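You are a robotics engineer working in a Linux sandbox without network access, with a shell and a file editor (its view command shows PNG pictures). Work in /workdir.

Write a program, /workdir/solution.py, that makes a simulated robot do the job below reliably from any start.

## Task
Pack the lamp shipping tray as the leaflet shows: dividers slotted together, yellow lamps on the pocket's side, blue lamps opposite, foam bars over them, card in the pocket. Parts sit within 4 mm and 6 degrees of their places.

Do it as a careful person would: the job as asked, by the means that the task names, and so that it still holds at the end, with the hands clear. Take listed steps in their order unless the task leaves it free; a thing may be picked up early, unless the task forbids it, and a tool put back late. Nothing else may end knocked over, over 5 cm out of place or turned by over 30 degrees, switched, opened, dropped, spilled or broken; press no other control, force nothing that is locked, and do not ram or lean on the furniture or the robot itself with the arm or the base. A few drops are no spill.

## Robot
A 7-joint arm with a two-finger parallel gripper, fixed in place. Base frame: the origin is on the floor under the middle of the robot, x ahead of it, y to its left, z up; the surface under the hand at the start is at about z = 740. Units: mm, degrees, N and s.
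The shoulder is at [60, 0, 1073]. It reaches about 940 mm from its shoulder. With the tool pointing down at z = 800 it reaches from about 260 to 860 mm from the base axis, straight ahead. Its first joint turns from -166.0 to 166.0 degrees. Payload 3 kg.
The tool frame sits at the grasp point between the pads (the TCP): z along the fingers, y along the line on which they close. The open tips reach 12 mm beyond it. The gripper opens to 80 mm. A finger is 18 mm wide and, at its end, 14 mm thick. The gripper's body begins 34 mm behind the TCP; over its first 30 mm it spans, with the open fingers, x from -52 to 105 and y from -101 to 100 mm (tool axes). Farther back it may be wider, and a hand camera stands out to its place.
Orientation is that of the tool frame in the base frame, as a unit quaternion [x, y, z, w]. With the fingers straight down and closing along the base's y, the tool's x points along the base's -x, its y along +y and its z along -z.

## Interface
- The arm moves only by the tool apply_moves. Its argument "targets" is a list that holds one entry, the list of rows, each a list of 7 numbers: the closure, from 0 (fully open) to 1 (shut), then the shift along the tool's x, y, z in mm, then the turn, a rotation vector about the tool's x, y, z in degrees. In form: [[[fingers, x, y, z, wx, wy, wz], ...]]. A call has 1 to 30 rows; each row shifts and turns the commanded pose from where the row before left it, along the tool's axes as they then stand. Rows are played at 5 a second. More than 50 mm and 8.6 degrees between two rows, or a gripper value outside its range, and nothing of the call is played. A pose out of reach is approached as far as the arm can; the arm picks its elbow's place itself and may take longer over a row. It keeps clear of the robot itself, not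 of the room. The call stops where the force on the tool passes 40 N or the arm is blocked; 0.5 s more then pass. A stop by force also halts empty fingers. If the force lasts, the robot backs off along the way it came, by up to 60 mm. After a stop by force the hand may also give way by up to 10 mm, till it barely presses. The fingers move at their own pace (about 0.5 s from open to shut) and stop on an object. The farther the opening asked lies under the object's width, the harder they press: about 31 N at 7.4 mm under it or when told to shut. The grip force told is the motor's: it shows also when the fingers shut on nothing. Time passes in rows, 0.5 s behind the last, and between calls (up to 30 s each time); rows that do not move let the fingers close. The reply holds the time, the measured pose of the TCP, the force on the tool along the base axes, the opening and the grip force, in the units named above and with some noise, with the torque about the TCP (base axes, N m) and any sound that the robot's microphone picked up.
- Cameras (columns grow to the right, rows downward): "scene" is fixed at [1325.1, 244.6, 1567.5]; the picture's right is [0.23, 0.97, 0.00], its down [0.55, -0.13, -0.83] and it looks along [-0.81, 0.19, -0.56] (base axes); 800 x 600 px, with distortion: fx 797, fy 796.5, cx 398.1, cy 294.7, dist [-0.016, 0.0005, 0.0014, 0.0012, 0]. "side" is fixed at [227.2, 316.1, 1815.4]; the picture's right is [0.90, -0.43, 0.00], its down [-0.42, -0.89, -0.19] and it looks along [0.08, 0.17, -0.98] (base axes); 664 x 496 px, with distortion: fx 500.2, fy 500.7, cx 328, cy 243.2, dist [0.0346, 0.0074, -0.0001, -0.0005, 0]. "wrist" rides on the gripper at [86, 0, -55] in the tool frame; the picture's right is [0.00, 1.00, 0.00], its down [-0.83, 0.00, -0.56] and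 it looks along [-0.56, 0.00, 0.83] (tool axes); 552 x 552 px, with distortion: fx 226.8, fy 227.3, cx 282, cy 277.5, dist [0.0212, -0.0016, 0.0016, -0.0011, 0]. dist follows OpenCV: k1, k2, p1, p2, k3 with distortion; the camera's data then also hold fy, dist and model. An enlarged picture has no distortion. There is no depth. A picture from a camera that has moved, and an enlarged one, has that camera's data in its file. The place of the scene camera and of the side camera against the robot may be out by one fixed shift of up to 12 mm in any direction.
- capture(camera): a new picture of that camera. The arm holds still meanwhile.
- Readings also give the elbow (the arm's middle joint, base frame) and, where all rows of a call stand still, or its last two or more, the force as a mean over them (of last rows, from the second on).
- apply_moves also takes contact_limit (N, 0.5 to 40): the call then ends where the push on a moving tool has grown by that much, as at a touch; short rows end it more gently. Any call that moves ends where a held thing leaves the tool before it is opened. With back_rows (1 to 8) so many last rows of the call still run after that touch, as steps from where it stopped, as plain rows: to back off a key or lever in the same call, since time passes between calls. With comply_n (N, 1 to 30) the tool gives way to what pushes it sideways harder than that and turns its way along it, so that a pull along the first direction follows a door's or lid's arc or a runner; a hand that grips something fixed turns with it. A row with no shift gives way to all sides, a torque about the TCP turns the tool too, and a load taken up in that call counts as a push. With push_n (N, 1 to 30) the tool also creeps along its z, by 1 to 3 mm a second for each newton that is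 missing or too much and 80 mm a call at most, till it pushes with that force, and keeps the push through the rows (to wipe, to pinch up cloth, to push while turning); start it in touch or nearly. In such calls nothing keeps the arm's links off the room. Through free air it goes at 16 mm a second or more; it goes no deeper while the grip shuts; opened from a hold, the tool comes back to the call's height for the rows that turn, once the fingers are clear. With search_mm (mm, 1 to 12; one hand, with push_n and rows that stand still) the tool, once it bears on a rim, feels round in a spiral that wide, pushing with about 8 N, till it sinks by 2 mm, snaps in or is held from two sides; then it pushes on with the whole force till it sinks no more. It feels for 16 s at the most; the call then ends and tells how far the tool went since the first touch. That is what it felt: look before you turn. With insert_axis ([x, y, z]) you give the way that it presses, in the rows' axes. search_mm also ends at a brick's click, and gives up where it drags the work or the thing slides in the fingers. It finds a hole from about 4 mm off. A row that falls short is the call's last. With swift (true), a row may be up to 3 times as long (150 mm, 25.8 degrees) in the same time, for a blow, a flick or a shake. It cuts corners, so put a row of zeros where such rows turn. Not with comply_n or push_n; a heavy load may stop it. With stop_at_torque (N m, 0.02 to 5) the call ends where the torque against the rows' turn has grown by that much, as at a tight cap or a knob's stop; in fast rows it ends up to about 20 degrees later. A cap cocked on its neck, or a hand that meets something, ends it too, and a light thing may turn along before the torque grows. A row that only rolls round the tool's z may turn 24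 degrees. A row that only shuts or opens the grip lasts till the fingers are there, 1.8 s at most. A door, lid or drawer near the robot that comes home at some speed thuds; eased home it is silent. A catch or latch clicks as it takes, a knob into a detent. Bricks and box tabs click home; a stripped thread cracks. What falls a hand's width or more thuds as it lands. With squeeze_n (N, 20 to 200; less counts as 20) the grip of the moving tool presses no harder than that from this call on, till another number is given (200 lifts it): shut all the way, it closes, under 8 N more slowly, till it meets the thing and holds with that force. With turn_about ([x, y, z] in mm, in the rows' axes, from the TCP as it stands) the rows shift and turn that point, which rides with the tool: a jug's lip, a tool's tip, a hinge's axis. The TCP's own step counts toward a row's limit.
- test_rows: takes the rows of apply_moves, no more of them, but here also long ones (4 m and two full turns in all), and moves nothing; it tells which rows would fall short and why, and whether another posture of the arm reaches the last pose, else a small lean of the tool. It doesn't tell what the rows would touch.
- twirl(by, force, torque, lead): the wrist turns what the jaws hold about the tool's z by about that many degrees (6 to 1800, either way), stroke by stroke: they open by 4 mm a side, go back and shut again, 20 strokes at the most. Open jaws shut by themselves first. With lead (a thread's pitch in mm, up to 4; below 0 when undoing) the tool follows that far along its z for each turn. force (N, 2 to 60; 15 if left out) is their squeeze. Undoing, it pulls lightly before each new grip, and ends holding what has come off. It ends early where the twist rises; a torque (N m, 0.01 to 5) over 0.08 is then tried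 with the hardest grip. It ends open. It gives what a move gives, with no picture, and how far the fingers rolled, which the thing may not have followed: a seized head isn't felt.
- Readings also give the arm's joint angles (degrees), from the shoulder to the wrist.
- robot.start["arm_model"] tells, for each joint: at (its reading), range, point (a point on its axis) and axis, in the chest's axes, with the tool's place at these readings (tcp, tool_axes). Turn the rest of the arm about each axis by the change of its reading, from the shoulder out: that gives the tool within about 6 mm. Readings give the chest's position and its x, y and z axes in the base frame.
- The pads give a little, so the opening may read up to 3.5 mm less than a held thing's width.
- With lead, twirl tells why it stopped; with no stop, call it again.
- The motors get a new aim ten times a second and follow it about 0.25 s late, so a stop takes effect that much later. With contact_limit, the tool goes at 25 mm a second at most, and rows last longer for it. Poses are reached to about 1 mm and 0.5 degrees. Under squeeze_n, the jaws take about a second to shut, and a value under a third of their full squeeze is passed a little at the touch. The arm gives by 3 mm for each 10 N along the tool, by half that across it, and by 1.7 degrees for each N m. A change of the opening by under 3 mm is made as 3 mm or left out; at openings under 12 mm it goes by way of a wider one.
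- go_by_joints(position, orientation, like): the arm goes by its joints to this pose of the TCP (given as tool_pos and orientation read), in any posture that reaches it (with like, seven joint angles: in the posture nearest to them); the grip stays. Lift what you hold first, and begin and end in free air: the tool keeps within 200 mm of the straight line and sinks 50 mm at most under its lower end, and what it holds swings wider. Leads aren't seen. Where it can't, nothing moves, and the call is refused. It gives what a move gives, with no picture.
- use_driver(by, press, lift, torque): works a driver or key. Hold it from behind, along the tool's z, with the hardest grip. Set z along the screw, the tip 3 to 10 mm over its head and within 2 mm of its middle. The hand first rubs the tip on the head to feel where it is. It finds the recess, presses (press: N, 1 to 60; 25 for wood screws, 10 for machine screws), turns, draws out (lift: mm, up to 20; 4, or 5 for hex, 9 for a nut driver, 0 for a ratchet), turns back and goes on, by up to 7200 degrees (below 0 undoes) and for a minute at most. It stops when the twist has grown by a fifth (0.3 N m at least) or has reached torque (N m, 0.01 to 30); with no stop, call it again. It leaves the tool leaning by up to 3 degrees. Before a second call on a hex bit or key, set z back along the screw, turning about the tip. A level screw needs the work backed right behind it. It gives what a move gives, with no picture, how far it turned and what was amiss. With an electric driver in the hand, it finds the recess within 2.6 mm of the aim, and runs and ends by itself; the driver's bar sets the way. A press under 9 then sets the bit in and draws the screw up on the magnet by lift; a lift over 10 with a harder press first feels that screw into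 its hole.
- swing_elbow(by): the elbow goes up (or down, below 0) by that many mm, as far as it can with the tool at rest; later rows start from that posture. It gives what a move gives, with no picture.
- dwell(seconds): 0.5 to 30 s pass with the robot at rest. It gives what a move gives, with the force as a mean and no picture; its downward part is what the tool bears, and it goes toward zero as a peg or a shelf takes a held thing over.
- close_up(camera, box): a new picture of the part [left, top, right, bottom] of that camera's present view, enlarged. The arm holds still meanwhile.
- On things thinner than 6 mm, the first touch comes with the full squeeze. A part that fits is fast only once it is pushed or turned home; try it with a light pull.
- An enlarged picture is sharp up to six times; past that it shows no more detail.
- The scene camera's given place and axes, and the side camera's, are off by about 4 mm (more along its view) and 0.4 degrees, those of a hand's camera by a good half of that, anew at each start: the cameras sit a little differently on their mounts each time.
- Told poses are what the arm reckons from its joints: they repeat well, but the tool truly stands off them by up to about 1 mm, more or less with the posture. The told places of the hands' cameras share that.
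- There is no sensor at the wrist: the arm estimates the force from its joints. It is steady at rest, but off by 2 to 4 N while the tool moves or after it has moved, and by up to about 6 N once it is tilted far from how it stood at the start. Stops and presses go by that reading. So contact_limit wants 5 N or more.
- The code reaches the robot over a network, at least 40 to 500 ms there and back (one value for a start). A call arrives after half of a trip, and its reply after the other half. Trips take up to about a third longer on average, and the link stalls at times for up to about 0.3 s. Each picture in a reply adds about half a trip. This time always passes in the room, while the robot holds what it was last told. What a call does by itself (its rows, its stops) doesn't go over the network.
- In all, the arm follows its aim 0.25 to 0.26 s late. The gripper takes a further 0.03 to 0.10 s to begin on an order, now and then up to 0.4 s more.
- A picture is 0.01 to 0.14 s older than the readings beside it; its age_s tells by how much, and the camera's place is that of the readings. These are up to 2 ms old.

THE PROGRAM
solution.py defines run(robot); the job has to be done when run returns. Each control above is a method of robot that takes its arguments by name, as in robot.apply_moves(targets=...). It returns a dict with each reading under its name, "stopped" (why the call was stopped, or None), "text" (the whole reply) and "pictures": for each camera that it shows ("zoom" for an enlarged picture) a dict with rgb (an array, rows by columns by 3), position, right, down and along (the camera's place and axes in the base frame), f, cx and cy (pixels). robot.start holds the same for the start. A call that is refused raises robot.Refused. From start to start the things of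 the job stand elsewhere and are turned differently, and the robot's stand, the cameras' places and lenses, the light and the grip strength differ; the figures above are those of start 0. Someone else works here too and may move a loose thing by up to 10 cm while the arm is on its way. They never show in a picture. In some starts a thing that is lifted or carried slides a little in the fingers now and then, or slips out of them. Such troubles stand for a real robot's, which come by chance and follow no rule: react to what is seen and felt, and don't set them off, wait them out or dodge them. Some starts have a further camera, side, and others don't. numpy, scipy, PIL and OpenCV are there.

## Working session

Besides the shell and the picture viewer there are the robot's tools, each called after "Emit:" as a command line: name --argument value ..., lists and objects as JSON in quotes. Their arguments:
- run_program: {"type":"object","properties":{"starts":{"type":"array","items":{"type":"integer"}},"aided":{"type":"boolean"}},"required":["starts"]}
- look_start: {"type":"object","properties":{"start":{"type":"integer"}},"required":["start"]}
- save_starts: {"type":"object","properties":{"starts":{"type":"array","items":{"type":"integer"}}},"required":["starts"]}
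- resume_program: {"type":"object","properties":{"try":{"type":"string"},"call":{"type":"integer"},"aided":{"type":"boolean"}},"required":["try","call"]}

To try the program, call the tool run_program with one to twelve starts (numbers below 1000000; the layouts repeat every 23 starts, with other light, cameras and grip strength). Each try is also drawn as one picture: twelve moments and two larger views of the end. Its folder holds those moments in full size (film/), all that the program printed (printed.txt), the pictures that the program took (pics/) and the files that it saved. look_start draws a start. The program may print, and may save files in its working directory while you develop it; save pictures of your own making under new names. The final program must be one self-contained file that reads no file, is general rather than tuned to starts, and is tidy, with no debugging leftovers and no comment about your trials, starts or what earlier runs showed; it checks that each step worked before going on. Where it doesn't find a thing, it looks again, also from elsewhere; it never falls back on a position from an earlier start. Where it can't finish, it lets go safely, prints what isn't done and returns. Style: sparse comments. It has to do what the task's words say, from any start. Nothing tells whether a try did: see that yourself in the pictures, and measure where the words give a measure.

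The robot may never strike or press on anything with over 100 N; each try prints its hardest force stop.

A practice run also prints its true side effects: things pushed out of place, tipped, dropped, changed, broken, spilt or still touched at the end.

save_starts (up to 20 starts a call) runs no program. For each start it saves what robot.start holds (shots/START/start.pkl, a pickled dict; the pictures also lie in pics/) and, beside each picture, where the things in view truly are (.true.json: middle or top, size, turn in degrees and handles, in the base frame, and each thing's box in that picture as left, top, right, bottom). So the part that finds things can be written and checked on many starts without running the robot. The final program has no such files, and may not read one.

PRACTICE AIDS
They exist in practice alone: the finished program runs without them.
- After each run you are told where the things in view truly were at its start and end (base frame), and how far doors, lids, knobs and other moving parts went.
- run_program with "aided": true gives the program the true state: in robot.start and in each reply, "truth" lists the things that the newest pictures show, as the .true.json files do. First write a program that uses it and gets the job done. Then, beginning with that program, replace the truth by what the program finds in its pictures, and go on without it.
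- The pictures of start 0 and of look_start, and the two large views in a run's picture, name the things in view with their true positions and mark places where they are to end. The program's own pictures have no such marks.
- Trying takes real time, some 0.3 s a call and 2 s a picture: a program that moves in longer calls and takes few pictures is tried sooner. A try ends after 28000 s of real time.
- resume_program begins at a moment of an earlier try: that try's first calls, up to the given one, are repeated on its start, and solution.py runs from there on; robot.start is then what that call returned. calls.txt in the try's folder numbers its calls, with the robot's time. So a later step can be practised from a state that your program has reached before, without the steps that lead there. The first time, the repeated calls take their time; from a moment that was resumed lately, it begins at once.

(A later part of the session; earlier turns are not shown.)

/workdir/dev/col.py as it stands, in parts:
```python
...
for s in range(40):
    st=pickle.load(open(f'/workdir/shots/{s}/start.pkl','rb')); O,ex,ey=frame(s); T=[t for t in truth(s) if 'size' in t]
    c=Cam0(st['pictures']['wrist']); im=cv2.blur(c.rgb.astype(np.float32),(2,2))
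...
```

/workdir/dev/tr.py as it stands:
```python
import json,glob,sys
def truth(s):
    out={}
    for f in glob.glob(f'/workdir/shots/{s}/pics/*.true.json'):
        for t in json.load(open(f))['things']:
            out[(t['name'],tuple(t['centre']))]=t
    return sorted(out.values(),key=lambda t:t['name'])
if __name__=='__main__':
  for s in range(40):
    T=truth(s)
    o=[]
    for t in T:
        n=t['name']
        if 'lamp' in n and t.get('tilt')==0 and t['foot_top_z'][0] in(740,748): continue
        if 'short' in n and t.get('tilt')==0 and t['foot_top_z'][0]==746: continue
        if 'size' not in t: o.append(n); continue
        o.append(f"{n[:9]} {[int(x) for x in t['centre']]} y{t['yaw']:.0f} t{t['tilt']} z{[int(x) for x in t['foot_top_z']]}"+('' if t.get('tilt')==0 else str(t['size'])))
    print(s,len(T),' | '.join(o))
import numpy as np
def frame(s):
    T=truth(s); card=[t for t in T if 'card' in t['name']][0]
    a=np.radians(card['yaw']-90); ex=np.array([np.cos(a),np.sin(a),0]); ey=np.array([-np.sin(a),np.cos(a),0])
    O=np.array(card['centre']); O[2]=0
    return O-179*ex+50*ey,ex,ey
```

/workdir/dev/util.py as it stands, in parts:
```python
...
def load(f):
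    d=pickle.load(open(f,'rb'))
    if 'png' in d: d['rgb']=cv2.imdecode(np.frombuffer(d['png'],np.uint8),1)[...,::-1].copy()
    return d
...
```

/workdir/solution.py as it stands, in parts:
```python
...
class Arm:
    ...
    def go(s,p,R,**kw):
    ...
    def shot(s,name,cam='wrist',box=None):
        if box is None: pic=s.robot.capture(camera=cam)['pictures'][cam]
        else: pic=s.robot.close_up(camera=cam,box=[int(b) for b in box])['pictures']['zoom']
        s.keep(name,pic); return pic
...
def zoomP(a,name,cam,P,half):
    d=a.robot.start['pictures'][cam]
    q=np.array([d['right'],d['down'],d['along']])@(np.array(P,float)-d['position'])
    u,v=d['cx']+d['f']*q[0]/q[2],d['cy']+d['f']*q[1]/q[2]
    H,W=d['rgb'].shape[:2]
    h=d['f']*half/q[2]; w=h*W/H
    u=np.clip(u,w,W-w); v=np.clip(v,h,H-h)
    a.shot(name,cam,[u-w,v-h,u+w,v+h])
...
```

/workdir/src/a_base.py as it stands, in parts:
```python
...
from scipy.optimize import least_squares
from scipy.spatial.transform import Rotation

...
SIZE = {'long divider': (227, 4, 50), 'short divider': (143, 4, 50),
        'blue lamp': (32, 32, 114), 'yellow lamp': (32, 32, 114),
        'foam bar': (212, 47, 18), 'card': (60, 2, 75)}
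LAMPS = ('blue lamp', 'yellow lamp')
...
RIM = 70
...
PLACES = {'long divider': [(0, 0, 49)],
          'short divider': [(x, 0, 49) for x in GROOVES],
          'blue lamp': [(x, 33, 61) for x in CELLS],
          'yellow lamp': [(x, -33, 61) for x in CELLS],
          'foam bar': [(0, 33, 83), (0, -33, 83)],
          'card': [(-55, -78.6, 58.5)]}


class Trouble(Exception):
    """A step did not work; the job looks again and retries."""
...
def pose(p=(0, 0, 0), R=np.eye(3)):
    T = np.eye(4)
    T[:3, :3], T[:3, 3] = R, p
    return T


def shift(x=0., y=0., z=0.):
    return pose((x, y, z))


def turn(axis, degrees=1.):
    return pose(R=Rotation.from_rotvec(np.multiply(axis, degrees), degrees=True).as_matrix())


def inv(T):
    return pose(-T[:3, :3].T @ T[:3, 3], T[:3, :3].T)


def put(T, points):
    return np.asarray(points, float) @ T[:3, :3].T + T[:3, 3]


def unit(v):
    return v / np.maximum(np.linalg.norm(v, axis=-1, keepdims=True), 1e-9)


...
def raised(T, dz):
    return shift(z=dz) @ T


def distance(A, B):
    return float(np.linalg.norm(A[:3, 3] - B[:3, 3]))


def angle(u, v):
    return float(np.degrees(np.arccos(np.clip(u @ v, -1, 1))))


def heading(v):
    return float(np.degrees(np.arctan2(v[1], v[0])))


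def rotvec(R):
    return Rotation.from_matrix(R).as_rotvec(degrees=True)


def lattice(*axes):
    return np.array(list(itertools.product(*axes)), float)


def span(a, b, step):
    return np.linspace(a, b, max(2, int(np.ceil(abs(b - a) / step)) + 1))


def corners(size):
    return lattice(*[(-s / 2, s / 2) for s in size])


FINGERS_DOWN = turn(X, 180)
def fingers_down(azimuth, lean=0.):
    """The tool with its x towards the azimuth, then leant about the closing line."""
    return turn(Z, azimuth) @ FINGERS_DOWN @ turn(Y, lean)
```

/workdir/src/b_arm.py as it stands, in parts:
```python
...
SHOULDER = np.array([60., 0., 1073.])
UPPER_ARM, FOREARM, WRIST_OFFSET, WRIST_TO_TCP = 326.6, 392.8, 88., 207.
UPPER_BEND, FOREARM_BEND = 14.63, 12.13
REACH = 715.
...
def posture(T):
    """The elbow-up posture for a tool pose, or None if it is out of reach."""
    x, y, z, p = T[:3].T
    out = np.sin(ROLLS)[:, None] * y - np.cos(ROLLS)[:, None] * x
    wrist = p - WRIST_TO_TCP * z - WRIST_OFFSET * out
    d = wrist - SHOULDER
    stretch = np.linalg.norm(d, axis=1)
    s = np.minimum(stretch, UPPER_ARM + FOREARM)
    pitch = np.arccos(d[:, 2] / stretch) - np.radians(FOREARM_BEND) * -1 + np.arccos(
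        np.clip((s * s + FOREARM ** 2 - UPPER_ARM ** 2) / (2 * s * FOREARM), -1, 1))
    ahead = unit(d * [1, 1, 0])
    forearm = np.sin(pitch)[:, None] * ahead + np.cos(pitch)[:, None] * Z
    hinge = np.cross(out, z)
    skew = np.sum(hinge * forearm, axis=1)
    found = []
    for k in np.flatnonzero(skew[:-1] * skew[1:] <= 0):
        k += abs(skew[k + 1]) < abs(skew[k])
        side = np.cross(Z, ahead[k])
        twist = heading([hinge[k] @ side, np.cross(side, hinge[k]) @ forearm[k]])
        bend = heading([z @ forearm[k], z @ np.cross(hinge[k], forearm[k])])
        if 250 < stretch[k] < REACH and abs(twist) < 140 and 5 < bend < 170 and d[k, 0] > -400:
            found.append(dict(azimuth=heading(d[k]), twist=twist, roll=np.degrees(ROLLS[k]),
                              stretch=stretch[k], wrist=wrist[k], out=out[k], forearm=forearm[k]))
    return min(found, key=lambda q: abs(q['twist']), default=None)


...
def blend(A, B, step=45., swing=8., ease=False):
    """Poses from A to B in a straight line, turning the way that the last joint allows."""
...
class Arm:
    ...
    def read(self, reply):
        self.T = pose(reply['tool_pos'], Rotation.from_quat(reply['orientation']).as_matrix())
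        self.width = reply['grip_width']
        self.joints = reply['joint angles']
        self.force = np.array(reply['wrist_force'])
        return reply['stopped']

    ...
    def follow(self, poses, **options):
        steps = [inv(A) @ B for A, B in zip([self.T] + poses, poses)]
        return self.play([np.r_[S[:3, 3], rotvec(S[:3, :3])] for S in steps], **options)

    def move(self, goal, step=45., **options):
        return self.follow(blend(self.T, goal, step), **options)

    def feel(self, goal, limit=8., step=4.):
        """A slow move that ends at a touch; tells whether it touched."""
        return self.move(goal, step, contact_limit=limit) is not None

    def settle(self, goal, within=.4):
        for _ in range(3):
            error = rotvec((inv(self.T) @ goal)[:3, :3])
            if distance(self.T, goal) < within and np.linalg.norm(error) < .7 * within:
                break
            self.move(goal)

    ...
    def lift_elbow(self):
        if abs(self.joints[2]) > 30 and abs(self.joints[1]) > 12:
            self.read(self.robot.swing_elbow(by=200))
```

```bash
cd /workdir; python3 - <<'E'
import re
s=open('src/b_arm.py').read()
s=s.replace("UPPER_BEND, FOREARM_BEND = 14.63, 12.13","FOREARM_BEND = np.radians(12.13)")
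s=s.replace("- np.radians(FOREARM_BEND) * -1 + np.arccos(","+ FOREARM_BEND + np.arccos(")
open('src/b_arm.py','w').write(s)
E
cat > src/c_plan.py <<'E'


# ---------------------------------------------------------------- room for the hand

def box_points(low, high, step=6.):
    grid = lattice(*[span(a, b, step) for a, b in zip(low, high)])
    return grid[(np.isclose(grid, low) | np.isclose(grid, high)).any(axis=1)]


def ring(radius, z, n=16):
    a = np.arange(n) * 2 * np.pi / n
    return np.stack([radius * np.cos(a), radius * np.sin(a), np.full(n, z)], axis=1)


def skin(kind):
    if kind in LAMPS:
        return np.vstack([ring(16, z) for z in span(-57, 52, 8)] + [ring(r, 57) for r in (5, 12)])
    half = np.array(SIZE[kind]) / 2
    return box_points(-half, half)


SKINS = {kind: skin(kind) for kind in SIZE}
TRAY_SKIN = np.vstack([box_points((-118.5, y0, 4), (118.5, y1, RIM))
                       for y0, y1 in ((-76.5, -65.8), (65.8, 76.5))]
                      + [box_points((x0, -66, 4), (x1, 66, RIM))
                         for x0, x1 in ((-118.5, -107.8), (107.8, 118.5))]
                      + [box_points((-92, -86, 20), (-18, -77, 63))]
                      + [box_points((x - 18, y - 14, 0), (x + 18, y + 14, 16))
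                         for x in (-115, 115) for y in (-76, 76)])
ROBOT_STAND = box_points((-200, -120, 690), (165, 220, 745), 20)


def hand_boxes(width):
    boxes = [((-22, -101, -64), (22, 101, -34)), ((-32, -101, -126), (32, 101, -54)),
             ((-52, -20, -92), (0, 20, -41)), ((0, -18, -110), (114, 18, -44)),
             ((-50, -50, -262), (50, 50, -126))]
    h = width / 2
    for x, thick, z0, z1 in ((9, 14, -7, 12), (10, 19, -16, -7), (11, 26, -34, -16)):
        boxes += [((-x, h, z0), (x, h + thick, z1)), ((-x, -h - thick, z0), (x, -h, z1))]
    return np.array(boxes, float)


def box_corners(boxes):
    return np.vstack([lattice(*box.T) for box in boxes])


def own_box(kind):
    return np.array([[-.5], [.5]]) * SIZE[kind]


def gap(points, T, boxes, far=30.):
    """The least distance from the points to the boxes at pose T; below 0 inside them."""
    q = put(inv(T), points)
    q = q[((q > boxes.min(axis=(0, 1)) - far) & (q < boxes.max(axis=(0, 1)) + far)).all(axis=1)]
    d = np.maximum(boxes[:, 0] - q[:, None], q[:, None] - boxes[:, 1])
    inside = np.minimum(d.max(axis=2), 0)
    return float((np.linalg.norm(np.maximum(d, 0), axis=2) + inside).min(initial=far))


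class Thing:
    def __init__(self, kind, T):
        self.kind, self.T = kind, T

    @property
    def tilt(self):
        return angle(self.T[:3, 2], Z)

    def points(self):
        return put(self.T, SKINS[self.kind])


class Bench:
    """What is known of the bench: the tray's frame, the parts and all else that stands on it."""

    def __init__(self, T):
        self.T = T
        self.things = []
        self.fixtures = np.zeros((0, 3))
        self.bare = np.zeros((0, 3))
        self.front = -np.inf

    @property
    def top(self):
        return self.T[2, 3]

    def places(self, kind):
        yaw = 90 if kind == 'short divider' else 0
        return [self.T @ shift(*p) @ turn(Z, yaw) for p in PLACES[kind]]

    def sits(self, thing, place, within=3.5, degrees=5.):
        along = angle(thing.T[:3, 0], place[:3, 0]) if thing.kind not in LAMPS else 0
        return (distance(thing.T, place) < within and thing.tilt < degrees
                and min(along, 180 - along) < degrees)

    def vacant(self, kind):
        return [place for place in self.places(kind)
                if not any(t.kind == kind and self.sits(t, place) for t in self.things)]

    def loose(self, kind):
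        return [t for t in self.things
                if t.kind == kind and not any(self.sits(t, place) for place in self.places(kind))]

    def obstacles(self, but=None):
        parts = [self.fixtures, put(self.T, TRAY_SKIN), ROBOT_STAND]
        if np.isfinite(self.front):
            parts.append(put(self.T, lattice(span(-500, 600, 8), [self.front], (0, -15, -30))))
        return np.vstack(parts + [t.points() for t in self.things if t is not but])

    def above_top(self, points):
        """How far the points keep from the bench top, over it or in front of it."""
        q = put(inv(self.T), points)
        return float(np.maximum(q[:, 2], self.front - q[:, 1]).min())


class Room:
    """Judges poses of the hand against everything but the thing that it is to take."""

    def __init__(self, bench, thing=None):
        self.bench, self.points = bench, bench.obstacles(thing)

    def clearance(self, T, width):
        boxes = hand_boxes(width)
        tips = self.bench.above_top(put(T, box_corners(boxes[5:7]))) + 8
        return min(gap(self.points, T, boxes), tips if tips > 8 else -1,
                   self.bench.above_top(put(T, box_corners(boxes[:5]))))

    def price(self, T, width):
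        """What speaks against a pose of the hand; infinite if it cannot be taken."""
        q = posture(T)
        if q is None or posture(raised(T, 110)) is None:
            return np.inf
        room = self.clearance(T, width)
        if room < 1.5:
            return np.inf
        return (.4 * max(0, 12 - room) ** 2 + max(0, q['stretch'] - 690)
                + .3 * max(0, abs(q['roll'] + 45) - 115) + .2 * max(0, abs(q['twist']) - 70))

    def route(self, start, goal, width, load=None):
        """Poses that lead up, across and down again, or None."""
        def lowest(T):
            points = put(T, box_corners(hand_boxes(width)))
            if load:
                points = np.vstack([points, put(T @ inv(load[1]), corners(SIZE[load[0]]))])
            return points[:, 2].min()

        def free(T):
            room = gap(self.points, T, hand_boxes(width))
            if load:
                room = min(room, gap(self.points, T @ inv(load[1]), own_box(load[0])[None]))
            return room > 8 and posture(T) is not None

        hubs = [None] + [put(self.bench.T, (x, -170, 0)) for x in (0, -200, 200)]
        for extra, hub in itertools.product((0, 50, 110, 170), hubs):
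            height = self.bench.top + CRUISE + extra
            A, B = (raised(T, max(0, height - lowest(T))) for T in (start, goal))
            stops = [A, B]
            if hub is not None:
                middle = blend(A, B)[len(blend(A, B)) // 2].copy()
                middle[:2, 3] = hub[:2]
                stops.insert(1, middle)
            if all(free(T) for P, Q in zip(stops, stops[1:]) for T in blend(P, Q, 25)):
                stops = [start, *stops, goal]
                return [T for P, Q in zip(stops, stops[1:]) if not np.allclose(P, Q, atol=.01)
                        for T in blend(P, Q, ease=True)]
        return None


# ---------------------------------------------------------------- ways to hold the parts

CRUISE = 140


class Hold:
    """The tool's pose in the frame of a part, and the openings that go with it."""

    def __init__(self, G, width, spare, cost, final=True):
        self.G, self.width, self.cost, self.final = G, width, cost, final
        self.approach, self.release = width + 2 * spare, width + 7


def holds(kind):
    length, thick, height = SIZE[kind]
    found = []
    if kind in LAMPS:
        for lean, spare in itertools.product((0, 12, 22, 32, 42, -15, -30, -45, 60, 70), (12, 6)):
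            G = shift(z=height / 2 - 19 - abs(lean) / 15) @ fingers_down(0, lean)
            found.append(Hold(G, thick, spare, .6 * abs(lean) + 12 - spare, abs(lean) < 45))
    elif kind == 'foam bar':
        for x, lean in itertools.product((0, 54, -54), (0, 12, -12, 24)):
            grip = shift(x, 0, height / 2 - 3)
            cost = .3 * abs(x) + .6 * abs(lean)
            found.append(Hold(grip @ fingers_down(0, lean), thick, 7, cost))
            found.append(Hold(grip @ fingers_down(90, lean), 20, 6, cost, False))
    else:
        offsets = {'long divider': (0, 27, 40, 68, 81), 'short divider': (19, 30, 44, 52),
                   'card': (0, 10)}[kind]
        for x, side, lean in itertools.product(offsets, (1, -1), (0, 12, 24, -12, 36, -24, -36)):
            G = shift(side * x, 0, height / 2 - 3) @ fingers_down(0, lean)
            found.append(Hold(G, thick, 8, .3 * x + .6 * abs(lean)))
    return sorted(found, key=lambda hold: hold.cost)


HOLDS = {kind: holds(kind) for kind in SIZE}


def twins(kind, T):
    """The poses in which a part looks the same as at T."""
    return [T @ turn(Z, a) for a in range(0, 360, 15 if kind in LAMPS else 180)]


def cheapest(room, poses, G, width, near):
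    """The best of the part's poses for the hand, and its price."""
    effort = [np.linalg.norm(rotvec((inv(near) @ T @ G)[:3, :3])) / 40 for T in poses]
    best = (np.inf, None)
    for k in np.argsort(effort):
        if effort[k] < best[0]:
            price = effort[k] + room.price(poses[k] @ G, width)
            if price < best[0]:
                best = (price, poses[k])
    return best


class Plan:
    def __init__(self, cost=np.inf, thing=None, hold=None, source=None, target=None):
        self.cost, self.thing, self.hold, self.source, self.target = cost, thing, hold, source, target

    def __bool__(self):
        return self.thing is not None


def plan_move(bench, thing, targets, near, final=True, under=np.inf):
    """The best way to bring a part to one of the target poses."""
    room, best = Room(bench, thing), Plan(under)
    targets = [T for target in targets for T in twins(thing.kind, target)]
    for hold in HOLDS[thing.kind]:
        if hold.cost >= best.cost:
            break
        if final and not hold.final:
            continue
        cost, source = cheapest(room, twins(thing.kind, thing.T), hold.G, hold.approach, near)
        if hold.cost + cost < best.cost:
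            more, target = cheapest(room, targets, hold.G, hold.release, source @ hold.G)
            if hold.cost + cost + more < best.cost:
                best = Plan(hold.cost + cost + more, thing, hold, source, target)
    return best


def plan_regrasp(bench, thing, near):
    """A move to a bare spot from which the part can then be packed."""
    height = SIZE[thing.kind][2]
    others = bench.obstacles(thing)
    bare = cKDTree(bench.bare[:, :2])
    spots = [bench.T @ shift(x, y, height / 2) @ turn(Z, yaw)
             for x, y, yaw in lattice(np.arange(-360, 400, 20), np.arange(-260, 200, 20),
                                      (0,) if thing.kind in LAMPS else (0, 90))]
    foot = lattice(*[span(-s / 2 - 8, s / 2 + 8, 12) for s in SIZE[thing.kind][:2]], [0])
    spots = [T for T in sorted(spots, key=lambda T: distance(T, thing.T))
             if bare.query(put(T, foot)[:, :2])[0].max() < 8
             and gap(others, T, own_box(thing.kind)[None]) > 15]
    real, best, tried = thing.T, Plan(), 0
    for spot in spots:
        thing.T = spot
        then = plan_move(bench, thing, bench.vacant(thing.kind), near, under=60)
        thing.T = real
        first = then and plan_move(bench, thing, [spot], near, final=False)
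        if first:
            first.cost += then.cost + distance(spot, real) / 30
            best, tried = min(best, first, key=lambda plan: plan.cost), tried + 1
            if tried == 6:
                break
    return best
E
sed -i 's/^from scipy.spatial.transform import Rotation/from scipy.spatial import cKDTree\nfrom scipy.spatial.transform import Rotation/' src/a_base.py
cat > dev/truthlib.py <<'E'


# DEV: truth helpers
KIND = {'long divider': 'long divider', 'short divider': 'short divider', 'green batch card': 'card',
        'yellow stick lamp': 'yellow lamp', 'blue stick lamp': 'blue lamp', 'pink foam bar': 'foam bar'}


def true_things(truth):
    out = []
    for t in truth:
        if t['name'] in KIND and 'size' in t:
            th = Thing(KIND[t['name']], shift(*t['centre']) @ turn(Z, t['yaw']))
            th.raw = t
            if not any(o.kind == th.kind and distance(o.T, th.T) < 3 for o in out):
                out.append(th)
    return out


def true_bench(truth):
    things = true_things(truth)
    card = [t for t in things if t.kind == 'card'][0]
    T = card.T @ turn(Z, -90) @ shift(-179, 50, 0)
    T[2, 3] = 740
    b = Bench(T)
    b.things = things
    b.front = -275
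    leaf = lattice(span(-280, 350, 10), span(0, 297, 10), [0])
    b.fixtures = put(T, np.vstack([
        box_points((161, -120, 0), (330, 20, 6)), box_points((165, -72, 0), (325, -28, 30)),
        box_points((-294, -178, 0), (-175, 78, 30)), box_points((-480, 60, 0), (-395, 150, 110)),
        np.stack([leaf[:, 0], 170 + .5 * leaf[:, 1], .866 * leaf[:, 1]], 1)[leaf[:, 0] > -200]]))
    g = lattice(span(-400, 385, 6), span(-272, 140, 6), [0])
    g = g[~((g[:, 0] > 155) & (g[:, 0] < 335) & (g[:, 1] > -125) & (g[:, 1] < 25))]
    g = g[~((g[:, 0] > -300) & (g[:, 0] < -170) & (g[:, 1] > -185) & (g[:, 1] < 85))]
    g = g[~((abs(g[:, 0]) < 135) & (abs(g[:, 1]) < 92))]
    b.bare = put(T, g)
    return b
E
cat > dev/plantest.py <<'E'
import sys,time,glob
sys.path.insert(0,'/workdir/dev')
exec(''.join(open(f).read() for f in ['/workdir/src/a_base.py','/workdir/src/b_arm.py','/workdir/src/c_plan.py','/workdir/dev/truthlib.py']))
from tr import truth
for s in map(int,sys.argv[1:]):
    b=true_bench(truth(s)); near=b.T@shift(0,0,300)@fingers_down(90); t0=time.time(); log=[]
    for t in b.things:
        if t.raw['tilt'] and 'lamp' in t.kind: t.T=t.T@turn(Y,66)
    for kind in PLACES:
        while b.vacant(kind):
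            best=Plan()
            for t in b.loose(kind):
                p=plan_move(b,t,b.vacant(kind),near,under=best.cost)
                if p: best=p
            st=''
            if not best or best.cost>90:
                for t in b.loose(kind):
                    p=plan_regrasp(b,t,near)
                    if p and p.cost+40<best.cost: best=p; st='STAGE'
            if not best: log.append('NOPLAN '+kind); break
            room=Room(b,best.thing); h=best.hold
            r1=room.route(near,raised(best.source@h.G,60),h.approach)
            r2=room.route(best.source@h.G,best.target@h.G,h.width,(kind,h.G))
            lean=angle(h.G[:3,2],-Z)
            log.append(f"{kind[:2]}{st} c{best.cost:.0f} l{lean:.0f} x{h.G[0,3]:.0f} g{room.clearance(best.source@h.G,h.approach):.0f}/{room.clearance(best.target@h.G,h.release):.0f}"+('' if r1 else ' NOROUTE1')+('' if r2 else ' NOROUTE2'))
            best.thing.T=best.target; near=raised(best.target@h.G,60)
    print(s,f'{time.time()-t0:.0f}s',' | '.join(log),flush=True)
E
cd dev; time python3 plantest.py 0 2 5 8 21
```

```text
0 9s lo c26 l12 x40 g22/20 | sh c34 l0 x30 g4/18 | sh c21 l0 x30 g6/18 | sh c33 l12 x44 g7/12 | bl c0 l0 x0 g23/13 | bl c0 l0 x0 g25/13 | bl c1 l0 x0 g21/11 | bl c0 l0 x0 g30/13 | ye c0 l0 x0 g14/13 | ye c0 l0 x0 g21/13 | ye c0 l0 x0 g30/11 | ye c0 l0 x0 g17/11 | fo c59 l0 x-54 g7/3 | foSTAGE c55 l0 x0 g8/11 | fo c47 l0 x0 g11/2 | caSTAGE c61 l36 x10 g14/30 | ca c29 l0 x0 g30/4
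2 195s lo c7 l0 x0 g18/30 | sh c35 l0 x-30 g4/18 | sh c21 l0 x30 g6/18 | sh c34 l12 x-44 g6/12 | bl c0 l0 x0 g30/13 | bl c0 l0 x0 g30/13 | bl c1 l0 x0 g12/11 | bl c36 l15 x0 g24/9 | ye c1 l0 x0 g23/13 | ye c0 l0 x0 g29/13 | ye c0 l0 x0 g22/11 | ye c1 l0 x0 g30/11 | fo c34 l0 x0 g11/3 | foSTAGE c55 l0 x0 g8/11 | fo c47 l0 x0 g11/2 | NOPLAN card
5 181s lo c21 l0 x27 g8/24 | sh c35 l0 x-30 g4/18 | sh c21 l0 x30 g6/18 | sh c34 l12 x-44 g6/12 | bl c0 l0 x0 g30/13 | bl c1 l0 x0 g12/13 | bl c7 l0 x0 g20/11 | blSTAGE c82 l60 x0 g10/11 NOROUTE1 NOROUTE2 | bl c2 l0 x0 g13/11 | ye c0 l0 x0 g30/13 | ye c0 l0 x0 g30/13 | ye c1 l0 x0 g14/11 | ye c1 l0 x0 g19/11 | fo c34 l0 x0 g11/3 | foSTAGE c50 l0 x0 g11/11 | fo c47 l0 x0 g11/2 | NOPLAN card
8 13s lo c15 l0 x27 g22/11 | sh c33 l0 x30 g5/18 | sh c33 l0 x30 g4/18 | sh c30 l12 x-44 g7/12 | bl c0 l0 x0 g30/13 | bl c0 l0 x0 g30/13 | bl c1 l0 x0 g26/11 | blSTAGE c85 l60 x0 g14/23 | bl c18 l15 x0 g17/9 | ye c1 l0 x0 g30/13 | ye c0 l0 x0 g18/13 | ye c12 l15 x0 g25/11 | yeSTAGE c110 l45 x0 g2/13 | ye c15 l12 x0 g30/9 | fo c34 l0 x0 g11/3 | fo c50 l0 x0 g8/2 | caSTAGE c65 l36 x10 g14/30 | ca c29 l0 x0 g30/4
21 15s lo c29 l0 x0 g5/30 | sh c33 l0 x30 g5/18 | sh c33 l0 x30 g4/18 | sh c30 l12 x-44 g7/12 | bl c0 l0 x0 g25/13 | bl c0 l0 x0 g30/13 | bl c1 l0 x0 g30/11 | blSTAGE c65 l45 x0 g15/13 | bl c16 l15 x0 g18/9 | ye c1 l0 x0 g30/13 | ye c0 l0 x0 g21/13 | ye c1 l0 x0 g12/11 | ye c7 l0 x0 g19/11 | fo c53 l0 x-54 g9/3 | foSTAGE c97 l12 x-54 g9/7 | fo c47 l0 x0 g11/2 | caSTAGE c65 l36 x10 g14/30 | ca c29 l0 x0 g30/4
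real	6m53.201s
user	6m32.145s
sys	0m21.049s
```

```bash
cd /workdir; python3 - <<'E'
s=open('src/c_plan.py').read()
s=s.replace('''        return min(gap(self.points, T, boxes), tips if tips > 8 else -1,
                   self.bench.above_top(put(T, box_corners(boxes[:5]))))
''','''        return min(self.gap(T, boxes), tips if tips > 8 else -1,
                   self.bench.above_top(put(T, box_corners(boxes[:5]))))
''')
s=s.replace('''    def clearance(self, T, width):''','''    def gap(self, T, boxes):
        return min(gap(self.points, T, group) for group in (boxes[:5], boxes[5:]))

    def clearance(self, T, width):''')
s=s.replace("room = gap(self.points, T, hand_boxes(width))","room = self.gap(T, hand_boxes(width))")
s=s.replace('''def gap(points, T, boxes, far=30.):
    """The least distance from the points to the boxes at pose T; below 0 inside them."""
    q = put(inv(T), points)
    q = q[((q > boxes.min(axis=(0, 1)) - far) & (q < boxes.max(axis=(0, 1)) + far)).all(axis=1)]
''','''def gap(points, T, boxes, far=16.):
    """The least distance from the points to the boxes at pose T; below 0 inside them."""
    bounds = put(T, lattice(*zip(boxes.min(axis=(0, 1)) - far, boxes.max(axis=(0, 1)) + far)))
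    for k in (2, 0, 1):
        points = points[(points[:, k] > bounds[:, k].min()) & (points[:, k] < bounds[:, k].max())]
    q = put(inv(T), points)
''')
s=s.replace('''        hubs = [None] + [put(self.bench.T, (x, -170, 0)) for x in (0, -200, 200)]
        for extra, hub in itertools.product((0, 50, 110, 170), hubs):
            height = self.bench.top + CRUISE + extra
            A, B = (raised(T, max(0, height - lowest(T))) for T in (start, goal))
            stops = [A, B]
            if hub is not None:
                middle = blend(A, B)[len(blend(A, B)) // 2].copy()
                middle[:2, 3] = hub[:2]
                stops.insert(1, middle)
''','''        hubs = [put(self.bench.T, (x, y, 0)) for x, y in ((0, -170), (-200, -100), (200, -170))]
        detours = [None, *itertools.product(hubs, (.5, 0, 1))]
        for extra, detour in itertools.product((0, 50, 110, 170), detours):
            height = self.bench.top + CRUISE + extra
            stops = [raised(T, max(0, height - lowest(T))) for T in (start, goal)]
            if detour:
                direct = [stops[0], *blend(*stops)]
                middle = direct[round(detour[1] * (len(direct) - 1))].copy()
                middle[:2, 3] = detour[0][:2]
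                stops.insert(1, middle)
''')
s=s.replace("'card': (0, 10)}","'card': (0, 10, 19)}")
s=s.replace('''    real, best, tried = thing.T, Plan(), 0
    for spot in spots:
''','''    real, best, tried = thing.T, Plan(), 0
    for spot in thinned(spots)[:40]:
''')
s=s.replace('''def plan_regrasp(''','''def thinned(poses, apart=35):
    kept = []
    for T in poses:
        if all(distance(T, K) > apart or T[:3, 0] @ K[:3, 0] < .9 for K in kept):
            kept.append(T)
    return kept


def plan_regrasp(''')
s=s.replace("gap(others, T, own_box(thing.kind)[None]) > 15","gap(others, T, own_box(thing.kind)[None]) > 14")
open('src/c_plan.py','w').write(s)
s=open('src/a_base.py').read()
s=s.replace("(-55, -78.6, 58.5)","(-55, -78.6, 66)")
open('src/a_base.py','w').write(s)
E
cd dev; time python3 plantest.py 0 2 5 8 21
```

```text
0 5s lo c26 l12 x40 g16/16 | sh c34 l0 x30 g4/16 | sh c21 l0 x30 g6/16 | sh c33 l12 x44 g7/12 | bl c0 l0 x0 g16/13 | bl c0 l0 x0 g16/13 | bl c1 l0 x0 g16/11 | bl c0 l0 x0 g16/13 | ye c0 l0 x0 g14/13 | ye c0 l0 x0 g16/13 | ye c0 l0 x0 g16/11 | ye c0 l0 x0 g16/11 | fo c59 l0 x-54 g7/3 | foSTAGE c55 l0 x0 g8/11 | fo c47 l0 x0 g11/2 | caSTAGE c56 l24 x19 g14/16 | ca c29 l0 x0 g16/4
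2 7s lo c7 l0 x0 g16/16 | sh c35 l0 x-30 g4/16 | sh c21 l0 x30 g6/16 | sh c34 l12 x-44 g6/12 | bl c0 l0 x0 g16/13 | bl c0 l0 x0 g16/13 | bl c1 l0 x0 g12/11 | bl c36 l15 x0 g16/9 | ye c1 l0 x0 g16/13 | ye c0 l0 x0 g16/13 | ye c0 l0 x0 g16/11 | ye c1 l0 x0 g16/11 | fo c34 l0 x0 g11/3 | foSTAGE c57 l0 x0 g8/11 | fo c47 l0 x0 g11/2 | caSTAGE c63 l12 x19 g6/16 | ca c29 l0 x0 g16/4
5 10s lo c21 l0 x27 g8/16 | sh c35 l0 x-30 g4/16 | sh c21 l0 x30 g6/16 | sh c34 l12 x-44 g6/12 | bl c0 l0 x0 g16/13 | bl c1 l0 x0 g12/13 | bl c7 l0 x0 g16/11 | blSTAGE c82 l60 x0 g10/11 | bl c2 l0 x0 g13/11 | ye c0 l0 x0 g16/13 | ye c0 l0 x0 g16/13 | ye c1 l0 x0 g14/11 | ye c1 l0 x0 g16/11 | fo c34 l0 x0 g11/3 | foSTAGE c52 l0 x0 g11/11 | fo c47 l0 x0 g11/2 | caSTAGE c63 l12 x19 g6/16 | ca c29 l0 x0 g16/4
8 8s lo c15 l0 x27 g16/11 | sh c33 l0 x30 g5/16 | sh c33 l0 x30 g4/16 | sh c30 l12 x-44 g7/12 | bl c0 l0 x0 g16/13 | bl c0 l0 x0 g16/13 | bl c1 l0 x0 g16/11 | blSTAGE c71 l60 x0 g14/16 | bl c4 l0 x0 g16/11 | ye c0 l0 x0 g16/13 | ye c0 l0 x0 g16/13 | ye c12 l15 x0 g16/11 | yeSTAGE c110 l45 x0 g2/13 | ye c15 l12 x0 g16/9 | fo c34 l0 x0 g11/3 | fo c50 l0 x0 g8/2 | caSTAGE c56 l24 x19 g14/16 | ca c29 l0 x0 g16/4
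21 9s lo c29 l0 x0 g5/16 | sh c33 l0 x30 g5/16 | sh c33 l0 x30 g4/16 | sh c30 l12 x-44 g7/12 | bl c0 l0 x0 g16/13 | bl c0 l0 x0 g16/13 | bl c1 l0 x0 g16/11 | blSTAGE c66 l45 x0 g15/9 | bl c15 l15 x0 g16/9 | ye c1 l0 x0 g16/13 | ye c0 l0 x0 g16/13 | ye c1 l0 x0 g12/11 | ye c7 l0 x0 g16/11 | fo c53 l0 x-54 g9/3 | foSTAGE c79 l12 x-54 g9/9 | fo c47 l0 x0 g11/2 | caSTAGE c56 l24 x19 g14/16 | ca c29 l0 x0 g16/4
real	0m39.710s
user	0m38.918s
sys	0m0.883s
```

```bash
cd /workdir; python3 - <<'E'
s=open('src/a_base.py').read()
s=s.replace("(-55, -78.6, 66)]}","(-55, -78.6, 58.5)]}\n# How far above its place a part may be let go.\nDROP = {'foam bar': 3, 'card': 18}")
open('src/a_base.py','w').write(s)
s=open('src/c_plan.py').read()
s=s.replace('''def thinned(''','''def plan_packing(bench, thing, near, under=np.inf):
    targets = [raised(T, DROP.get(thing.kind, 0)) for T in bench.vacant(thing.kind)]
    return plan_move(bench, thing, targets, near, under=under)


def thinned(''')
s=s.replace("plan_move(bench, thing, bench.vacant(thing.kind), near, under=60)","plan_packing(bench, thing, near, under=60)")
open('src/c_plan.py','w').write(s)
s=open('dev/plantest.py').read()
s=s.replace("plan_move(b,t,b.vacant(kind),near,under=best.cost)","plan_packing(b,t,near,under=best.cost)").replace("best.thing.T=best.target;","best.thing.T=raised(best.target,0 if st else -DROP.get(kind,0));")
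open('dev/plantest.py','w').write(s)
E
cat > src/d_cam.py <<'E'


# ---------------------------------------------------------------- pictures

class View:
    """A picture with its camera; mount is the correction to the camera's told pose."""

    def __init__(self, picture, mount, tool=None, width=80.):
        self.rgb, self.mount, self.tool, self.width = picture['rgb'], mount, tool, width
        u, _, vt = np.linalg.svd(np.transpose([picture[k] for k in ('right', 'down', 'along')]))
        self.told = pose(picture['position'], u @ vt)
        self.f = np.array([picture['f'], picture.get('fy', picture['f'])])
        self.centre = np.array([picture['cx'], picture['cy']])
        self.dist = picture.get('dist', [0] * 5)

    @property
    def T(self):
        return self.told @ shift(*self.mount[:3]) @ turn(self.mount[3:])

    def project(self, points, T=None):
        q = put(inv(self.T if T is None else T), points)
        depth = np.maximum(q[..., 2], 1e-3)
        x, y = np.clip(q[..., 0] / depth, -3, 3), np.clip(q[..., 1] / depth, -3, 3)
        k1, k2, p1, p2, _ = self.dist
        r = x * x + y * y
        g = 1 + r * (k1 + r * k2)
        return self.centre + self.f * np.stack([x * g + 2 * p1 * x * y + p2 * (r + 2 * x * x),
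                                                y * g + 2 * p2 * x * y + p1 * (r + 2 * y * y)], -1)


class HandCamera:
    def __init__(self, arm):
        self.arm, self.mount = arm, np.zeros(6)
        self.full = View(arm.robot.start['pictures']['wrist'], self.mount)
        self.on_tool = inv(arm.T) @ self.full.told

    def tool_pose(self, eye, azimuth, lean):
        """The tool's pose that puts the camera at eye."""
        T = fingers_down(azimuth, lean)
        return shift(*(eye - (T @ self.on_tool)[:3, 3])) @ T

    def take(self, points=None):
        """A picture, enlarged to the points if any are given."""
        side = self.full.rgb.shape[0]
        size = side
        if points is not None:
            uv = np.clip(self.full.project(points, self.arm.T @ self.on_tool), 0, side)
            size = int(np.clip(np.ptp(uv, axis=0).max() + 16, side / 4, side))
        if size > .85 * side:
            picture = self.arm.robot.capture(camera='wrist')['pictures']['wrist']
        else:
            left, top = np.clip((uv.min(axis=0) + uv.max(axis=0) - size) / 2, 0, side - size).astype(int)
            box = [int(left), int(top), int(left) + size, int(top) + size]
            picture = self.arm.robot.close_up(camera='wrist', box=box)['pictures']['zoom']
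        return View(picture, self.mount, self.arm.T, self.arm.width)
E
cat > dev/aided_job.py <<'E'


# DEV: aided job
import pickle


class Spy:
    """Wraps the robot: keeps truth, saves pictures."""
    def __init__(self, robot):
        self.robot, self.start, self.truth, self.n, self.tag, self.last = robot, robot.start, robot.start.get('truth'), 0, '', robot.start
        self.Refused = robot.Refused
        self.calls = 0

    def __getattr__(self, name):
        def call(**kw):
            r = getattr(self.robot, name)(**kw)
            self.calls += 1
            if 'truth' in r:
                self.truth = r['truth']
            if 'tool_pos' in r:
                self.last = r
            if r.get('stopped'):
                print('   stop@%d:' % self.calls, r['stopped'][:150], np.round(r.get('wrist_force', 0), 1))
            if 'ound' in r['text'] or 'heard' in r['text']:
                print('   sound:', [l for l in r['text'].split('\n') if 'ound' in l or 'heard' in l][:2])
            if name in ('capture', 'close_up'):
                d = dict(list(r['pictures'].values())[0])
                d.update(png=cv2.imencode('.png', d['rgb'][..., ::-1])[1].tobytes(), truth=r.get('truth'), call=self.calls,
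                         tool_pos=self.last['tool_pos'], orientation=self.last['orientation'], grip=self.last['grip_width'])
                del d['rgb']
                pickle.dump(d, open('p%03d_%s.pkl' % (self.n, self.tag.replace(' ', '_')), 'wb'))
                self.n += 1
            return r
        return call


ENTRY = {'long divider': 56, 'short divider': 56, 'blue lamp': 30, 'yellow lamp': 30, 'foam bar': 50, 'card': 48}


def fmt(T):
    return '(%.1f %.1f %.1f | %.1f %.1f %.1f)' % (*T[:3, 3], *rotvec(T[:3, :3]))


class Job:
    def __init__(self, robot):
        self.spy = Spy(robot)
        self.arm = Arm(self.spy)
        self.camera = HandCamera(self.arm)
        self.bench = true_bench(robot.start['truth'])

    def take(self, tag, points=None):
        self.spy.tag = tag
        return self.camera.take(points)

    def true(self, kind, near):
        c = [t for t in true_things(self.spy.truth) if t.kind == kind]
        return min(c, key=lambda t: distance(t.T, near), default=None)

    def travel(self, goal, thing=None, load=None):
        poses = Room(self.bench, thing).route(self.arm.T, goal, self.arm.width, load)
        if poses is None:
            raise Trouble('no way')
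        if self.arm.follow(poses):
            raise Trouble('stopped on the way')
        self.arm.lift_elbow()

    def survey(self):
        B = self.bench.T
        az = heading(B[:3, 0])
        for x, y in ((-110, 60), (-330, 60), (-330, -170), (-110, -170), (110, -150), (330, -150)):
            for back in range(0, 300, 20):
                eye = put(B, (x, y, 385))
                eye -= unit((eye - SHOULDER) * [1, 1, 0]) * back
                T = self.camera.tool_pose(eye, az + 270, 22)
                if posture(T):
                    break
            self.arm.move(T)
            self.take('wide')
        for a, lean in ((0, 0), (315, 25), (270, -20), (225, 25), (180, 0)):
            R = fingers_down(az + a, lean)
            look = (R @ turn(Y, -20))[:3, 2]
            T = self.camera.tool_pose(put(B, (0, 0, 70)) - 230 * look, az + a, lean)
            self.travel(T)
            self.take('cal', put(B, corners((250, 175, 0)) + (0, -4, 70)))

    def choose(self, kind):
        b, near = self.bench, self.arm.T
        best = Plan()
        for t in b.loose(kind):
            best = plan_packing(b, t, near, under=best.cost) or best
        best.packs = True
        if best.cost > 90:
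            for t in b.loose(kind):
                p = plan_regrasp(b, t, near)
                if p and p.cost + 40 < best.cost:
                    best, p.packs = p, False
        if not best:
            raise Trouble('no plan for ' + kind)
        return best

    def pack(self, kind):
        arm, b = self.arm, self.bench
        for _ in range(4):
            plan = self.choose(kind)
            thing, hold = plan.thing, plan.hold
            arm.closure = 1 - hold.approach / 80
            grasp = plan.source @ hold.G
            self.travel(raised(grasp, 70))
            self.take('pre ' + kind, put(thing.T, corners(np.add(SIZE[kind], 30))))
            t = self.true(kind, thing.T)
            if t and distance(t.T, thing.T) > 2:
                print('  MOVED', kind, fmt(inv(b.T) @ thing.T), '->', fmt(inv(b.T) @ t.T), t.raw['tilt'], 'call', self.spy.calls)
                thing.T = t.T
                continue
            break
        print(kind, 'packs' if plan.packs else 'STAGE', 'cost %.0f' % plan.cost, 'G', fmt(hold.G @ FINGERS_DOWN), 'from', (inv(b.T) @ thing.T)[:2, 3].round(), 'call', self.spy.calls)
        arm.move(raised(grasp, 25))
        if arm.feel(grasp, 10):
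            print('  touched on the way down', distance(arm.T, grasp))
        arm.settle(grasp)
        arm.grip(0)
        G = inv(plan.source) @ arm.T
        print('  width', arm.width, 'j', np.round(arm.joints).astype(int))
        if abs(arm.width - hold.width) > 6:
            arm.grip(hold.approach)
            arm.move(raised(arm.T, 80))
            raise Trouble('missed')
        target = raised(plan.target, -DROP.get(kind, 0)) if plan.packs else plan.target
        entry = ENTRY[kind] if plan.packs else 15
        arm.feel(raised(arm.T, 10), 15)
        high = raised(target, 85 if kind in LAMPS else 60)
        self.travel(high @ G, thing, (kind, G))
        self.take('hand ' + kind, put(arm.T @ inv(G), corners(SIZE[kind])))
        t = self.true(kind, high)
        if t:
            d = inv(b.T) @ t.T
            e = inv(b.T) @ arm.T @ inv(G)
            print('  in hand err', (d[:3, 3] - e[:3, 3]).round(1), 'tilt', t.raw['tilt'], 'yaw', round(heading(d[:3, 0])), 'w', arm.width)
            G = inv(shift(*(t.T[:3, 3] - (arm.T @ inv(G))[:3, 3])) @ arm.T @ inv(G)) @ arm.T if distance(d, e) > 2.5 else G
        if kind == 'card':
            off = -3.4 * b.T[:3, 1]
            arm.move(shift(*off) @ raised(target, 52) @ G)
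            arm.feel(shift(*off) @ raised(target, 45) @ G)
            arm.feel(raised(target, 43) @ G)
        else:
            arm.move(raised(target, entry) @ G)
            arm.settle(raised(target, entry) @ G)
        room = Room(b, thing)
        drop = next((d for d in range(-6, 19, 2) if room.clearance(raised(target, d) @ G, hold.release) > 2), 18)
        touched = arm.feel(raised(target, drop) @ G, 8)
        print('  down: aim', drop, 'touched', touched, 'at', fmt(inv(target) @ arm.T @ inv(G)), 'F', arm.force)
        arm.grip(hold.release)
        arm.feel(raised(arm.T, 22), 10)
        arm.move(raised(arm.T, 50))
        thing.T = target
        self.take('post ' + kind, put(target, corners(np.add(SIZE[kind], 20))))
        t = self.true(kind, target)
        if t:
            d = inv(b.T) @ t.T
            print('  rests', (d[:3, 3] - (inv(b.T) @ target)[:3, 3]).round(1), 'tilt', t.raw['tilt'], 'yaw', round(heading(d[:3, 0])), t.raw['foot_top_z'])

    def run(self):
        self.survey()
        for kind in PLACES:
            while self.bench.vacant(kind):
                self.pack(kind)
        self.arm.move(raised(self.arm.T, 100))
        self.take('end')


def run(robot):
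    try:
        Job(robot).run()
    except Trouble as e:
        print('TROUBLE', e)
E
cat src/a_base.py src/b_arm.py src/c_plan.py src/d_cam.py dev/truthlib.py dev/aided_job.py > solution.py; cd dev; python3 plantest.py 0 | tr '|' '\n' | tail -4
```

```text
 fo c46 l0 x-54 g7/5 
 foSTAGE c55 l0 x0 g8/11 
 fo c47 l0 x0 g11/2 
 ca c40 l24 x19 g14/6
```

Emit:
run_program --starts '[0]' --aided true

```text
start 0: the program ran to its end; ended at 27 s after 19 calls; force stops 0; side effects: none; picture: runs/006_start0/film.png
truly, at the start (base frame, mm): long divider middle [669.0, 552.0, 765.0], turned 88.0 degrees; short divider middle [532.0, 570.0, 771.0], turned 90.0 degrees; short divider middle [565.0, 570.0, 771.0], turned 90.0 degrees; short divider middle [598.0, 570.0, 771.0], turned 90.0 degrees; green batch card middle [499.0, 570.0, 783.0], turned 90.0 degrees; yellow stick lamp middle [148.0, 733.0, 797.0], turned -103.0 degrees; yellow stick lamp middle [-9.0, 763.0, 797.0], turned -6.0 degrees; yellow stick lamp middle [129.0, 386.0, 797.0], turned 116.0 degrees; yellow stick lamp middle [81.0, 758.0, 797.0], turned 162.0 degrees; pink foam bar middle [291.0, 392.0, 749.0], turned 175.0 degrees; blue stick lamp middle [-35.0, 566.0, 797.0], turned 39.0 degrees; blue stick lamp middle [-19.0, 675.0, 797.0], turned 0.0 degrees; blue stick lamp middle [52.0, 601.0, 805.0], turned 0.0 degrees; blue stick lamp middle [-34.0, 439.0, 797.0], turned -53.0 degrees; pink foam bar middle [341.0, 483.0, 749.0], turned -1.0 degrees; yellow lead middle [-115.0, 518.0, 743.0]
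truly, at the end (base frame, mm): long divider middle [669.0, 552.0, 765.0], turned 88.0 degrees; short divider middle [532.0, 570.0, 771.0], turned 90.0 degrees; short divider middle [565.0, 570.0, 771.0], turned 90.0 degrees; short divider middle [598.0, 570.0, 771.0], turned 90.0 degrees; green batch card middle [499.0, 570.0, 783.0], turned 90.0 degrees; yellow stick lamp middle [148.0, 733.0, 797.0], turned -103.0 degrees; yellow stick lamp middle [-9.0, 763.0, 797.0], turned -6.0 degrees; yellow stick lamp middle [129.0, 386.0, 797.0], turned 116.0 degrees; yellow stick lamp middle [81.0, 758.0, 797.0], turned 162.0 degrees; pink foam bar middle [291.0, 392.0, 749.0], turned 175.0 degrees; blue stick lamp middle [-35.0, 566.0, 797.0], turned 39.0 degrees; blue stick lamp middle [-19.0, 675.0, 797.0], turned 0.0 degrees; blue stick lamp middle [52.0, 601.0, 805.0], turned 0.0 degrees; blue stick lamp middle [-34.0, 439.0, 797.0], turned -53.0 degrees; pink foam bar middle [341.0, 483.0, 749.0], turned -1.0 degrees; lamp shipping tray middle [320.0, 616.0, 775.0], turned 0.0 degrees
TROUBLE no way
```

```bash
cd /workdir/dev; cat > t1.py <<'E'
import sys,pickle
exec(''.join(open(f).read() for f in ['/workdir/src/a_base.py','/workdir/src/b_arm.py','/workdir/src/c_plan.py','/workdir/src/d_cam.py','/workdir/dev/truthlib.py']))
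from tr import truth
class R: pass
W=[(a,l) for l in(-25,0,25) for a in (0,45,90,135,180,225,270,315)]
print('  ',' '.join(f'{a:3d}' for a,l in W))
for s in (0,1,2,3,4,7,8,11,22):
    r=R(); r.start=pickle.load(open(f'/workdir/shots/{s}/start.pkl','rb')); cam=HandCamera(Arm(r))
    b=true_bench(truth(s)); B=b.T; az=heading(B[:3,0]); room=Room(b); o=[]
    for a,lean in W:
        Rr=fingers_down(az+a,lean); look=(Rr@turn(Y,-20))[:3,2]
        T=cam.tool_pose(put(B,(0,0,70))-230*look,az+a,lean)
        o.append(f'{room.price(T,80):3.0f}')
    print(f'{s:2d}',' '.join(o))
E
python3 t1.py; cat ../runs/006_start0/calls.txt | tail -8
```

```text
     0  45  90 135 180 225 270 315   0  45  90 135 180 225 270 315   0  45  90 135 180 225 270 315
 0   0 inf inf inf   8   0   0   0   0   0 inf inf   0   0   0   0   0   0 inf   3   0 inf inf   0
 1   0   0   5 inf inf   5   0   0   0   0   5 inf   7   0   0   0   0   0   4   7   0   0   0   0
 2   0   0   4 inf inf   8   0   0   0   0   2 inf  10   0   0   0   0   0   0 inf   0   0   0   0
 3   0   0 inf inf inf   5   0   0   0   0   4 inf   8   0   0   0   0   0   0 inf   0 inf inf inf
 4   0 inf inf inf inf   2   0   0   0   0   7 inf   5   0   0   0   0   0   8   8   0 inf inf inf
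 7   0 inf inf inf inf   2   0   0   0   0   5 inf   7   0   0   0   0   0   5 inf   0 inf inf inf
 8   0 inf inf inf  12   1   0   0   0   0   8 inf   4   0   0   0   0   0  11   7   0 inf inf inf
11   0 inf inf inf inf   3   0   0   0   0   5 inf   7   0   0   0   0   0   4 inf   0 inf inf inf
22   0 inf inf inf  11   0   0   0   0   0  10 inf   2   0   0   0   0   0 inf   5   0 inf inf   0
12 14.5 s capture
13 18.3 s apply_moves
14 20.2 s swing_elbow
15 20.4 s close_up
16 23.2 s apply_moves
17 23.4 s close_up
18 26.3 s apply_moves
19 26.5 s close_up
```

```bash
cd /workdir; python3 - <<'E'
s=open('dev/aided_job.py').read()
s=s.replace("((0, 0), (315, 25), (270, -20), (225, 25), (180, 0))","((0, 25), (330, -20), (270, 0), (225, -20), (180, 25))")
open('dev/aided_job.py','w').write(s)
E
cat > dev/mk_aided.sh <<'E'
cd /workdir; cat src/a_base.py src/b_arm.py src/c_plan.py src/d_cam.py dev/truthlib.py dev/aided_job.py > solution.py
E
sh dev/mk_aided.sh
```

```text
(no output)
```

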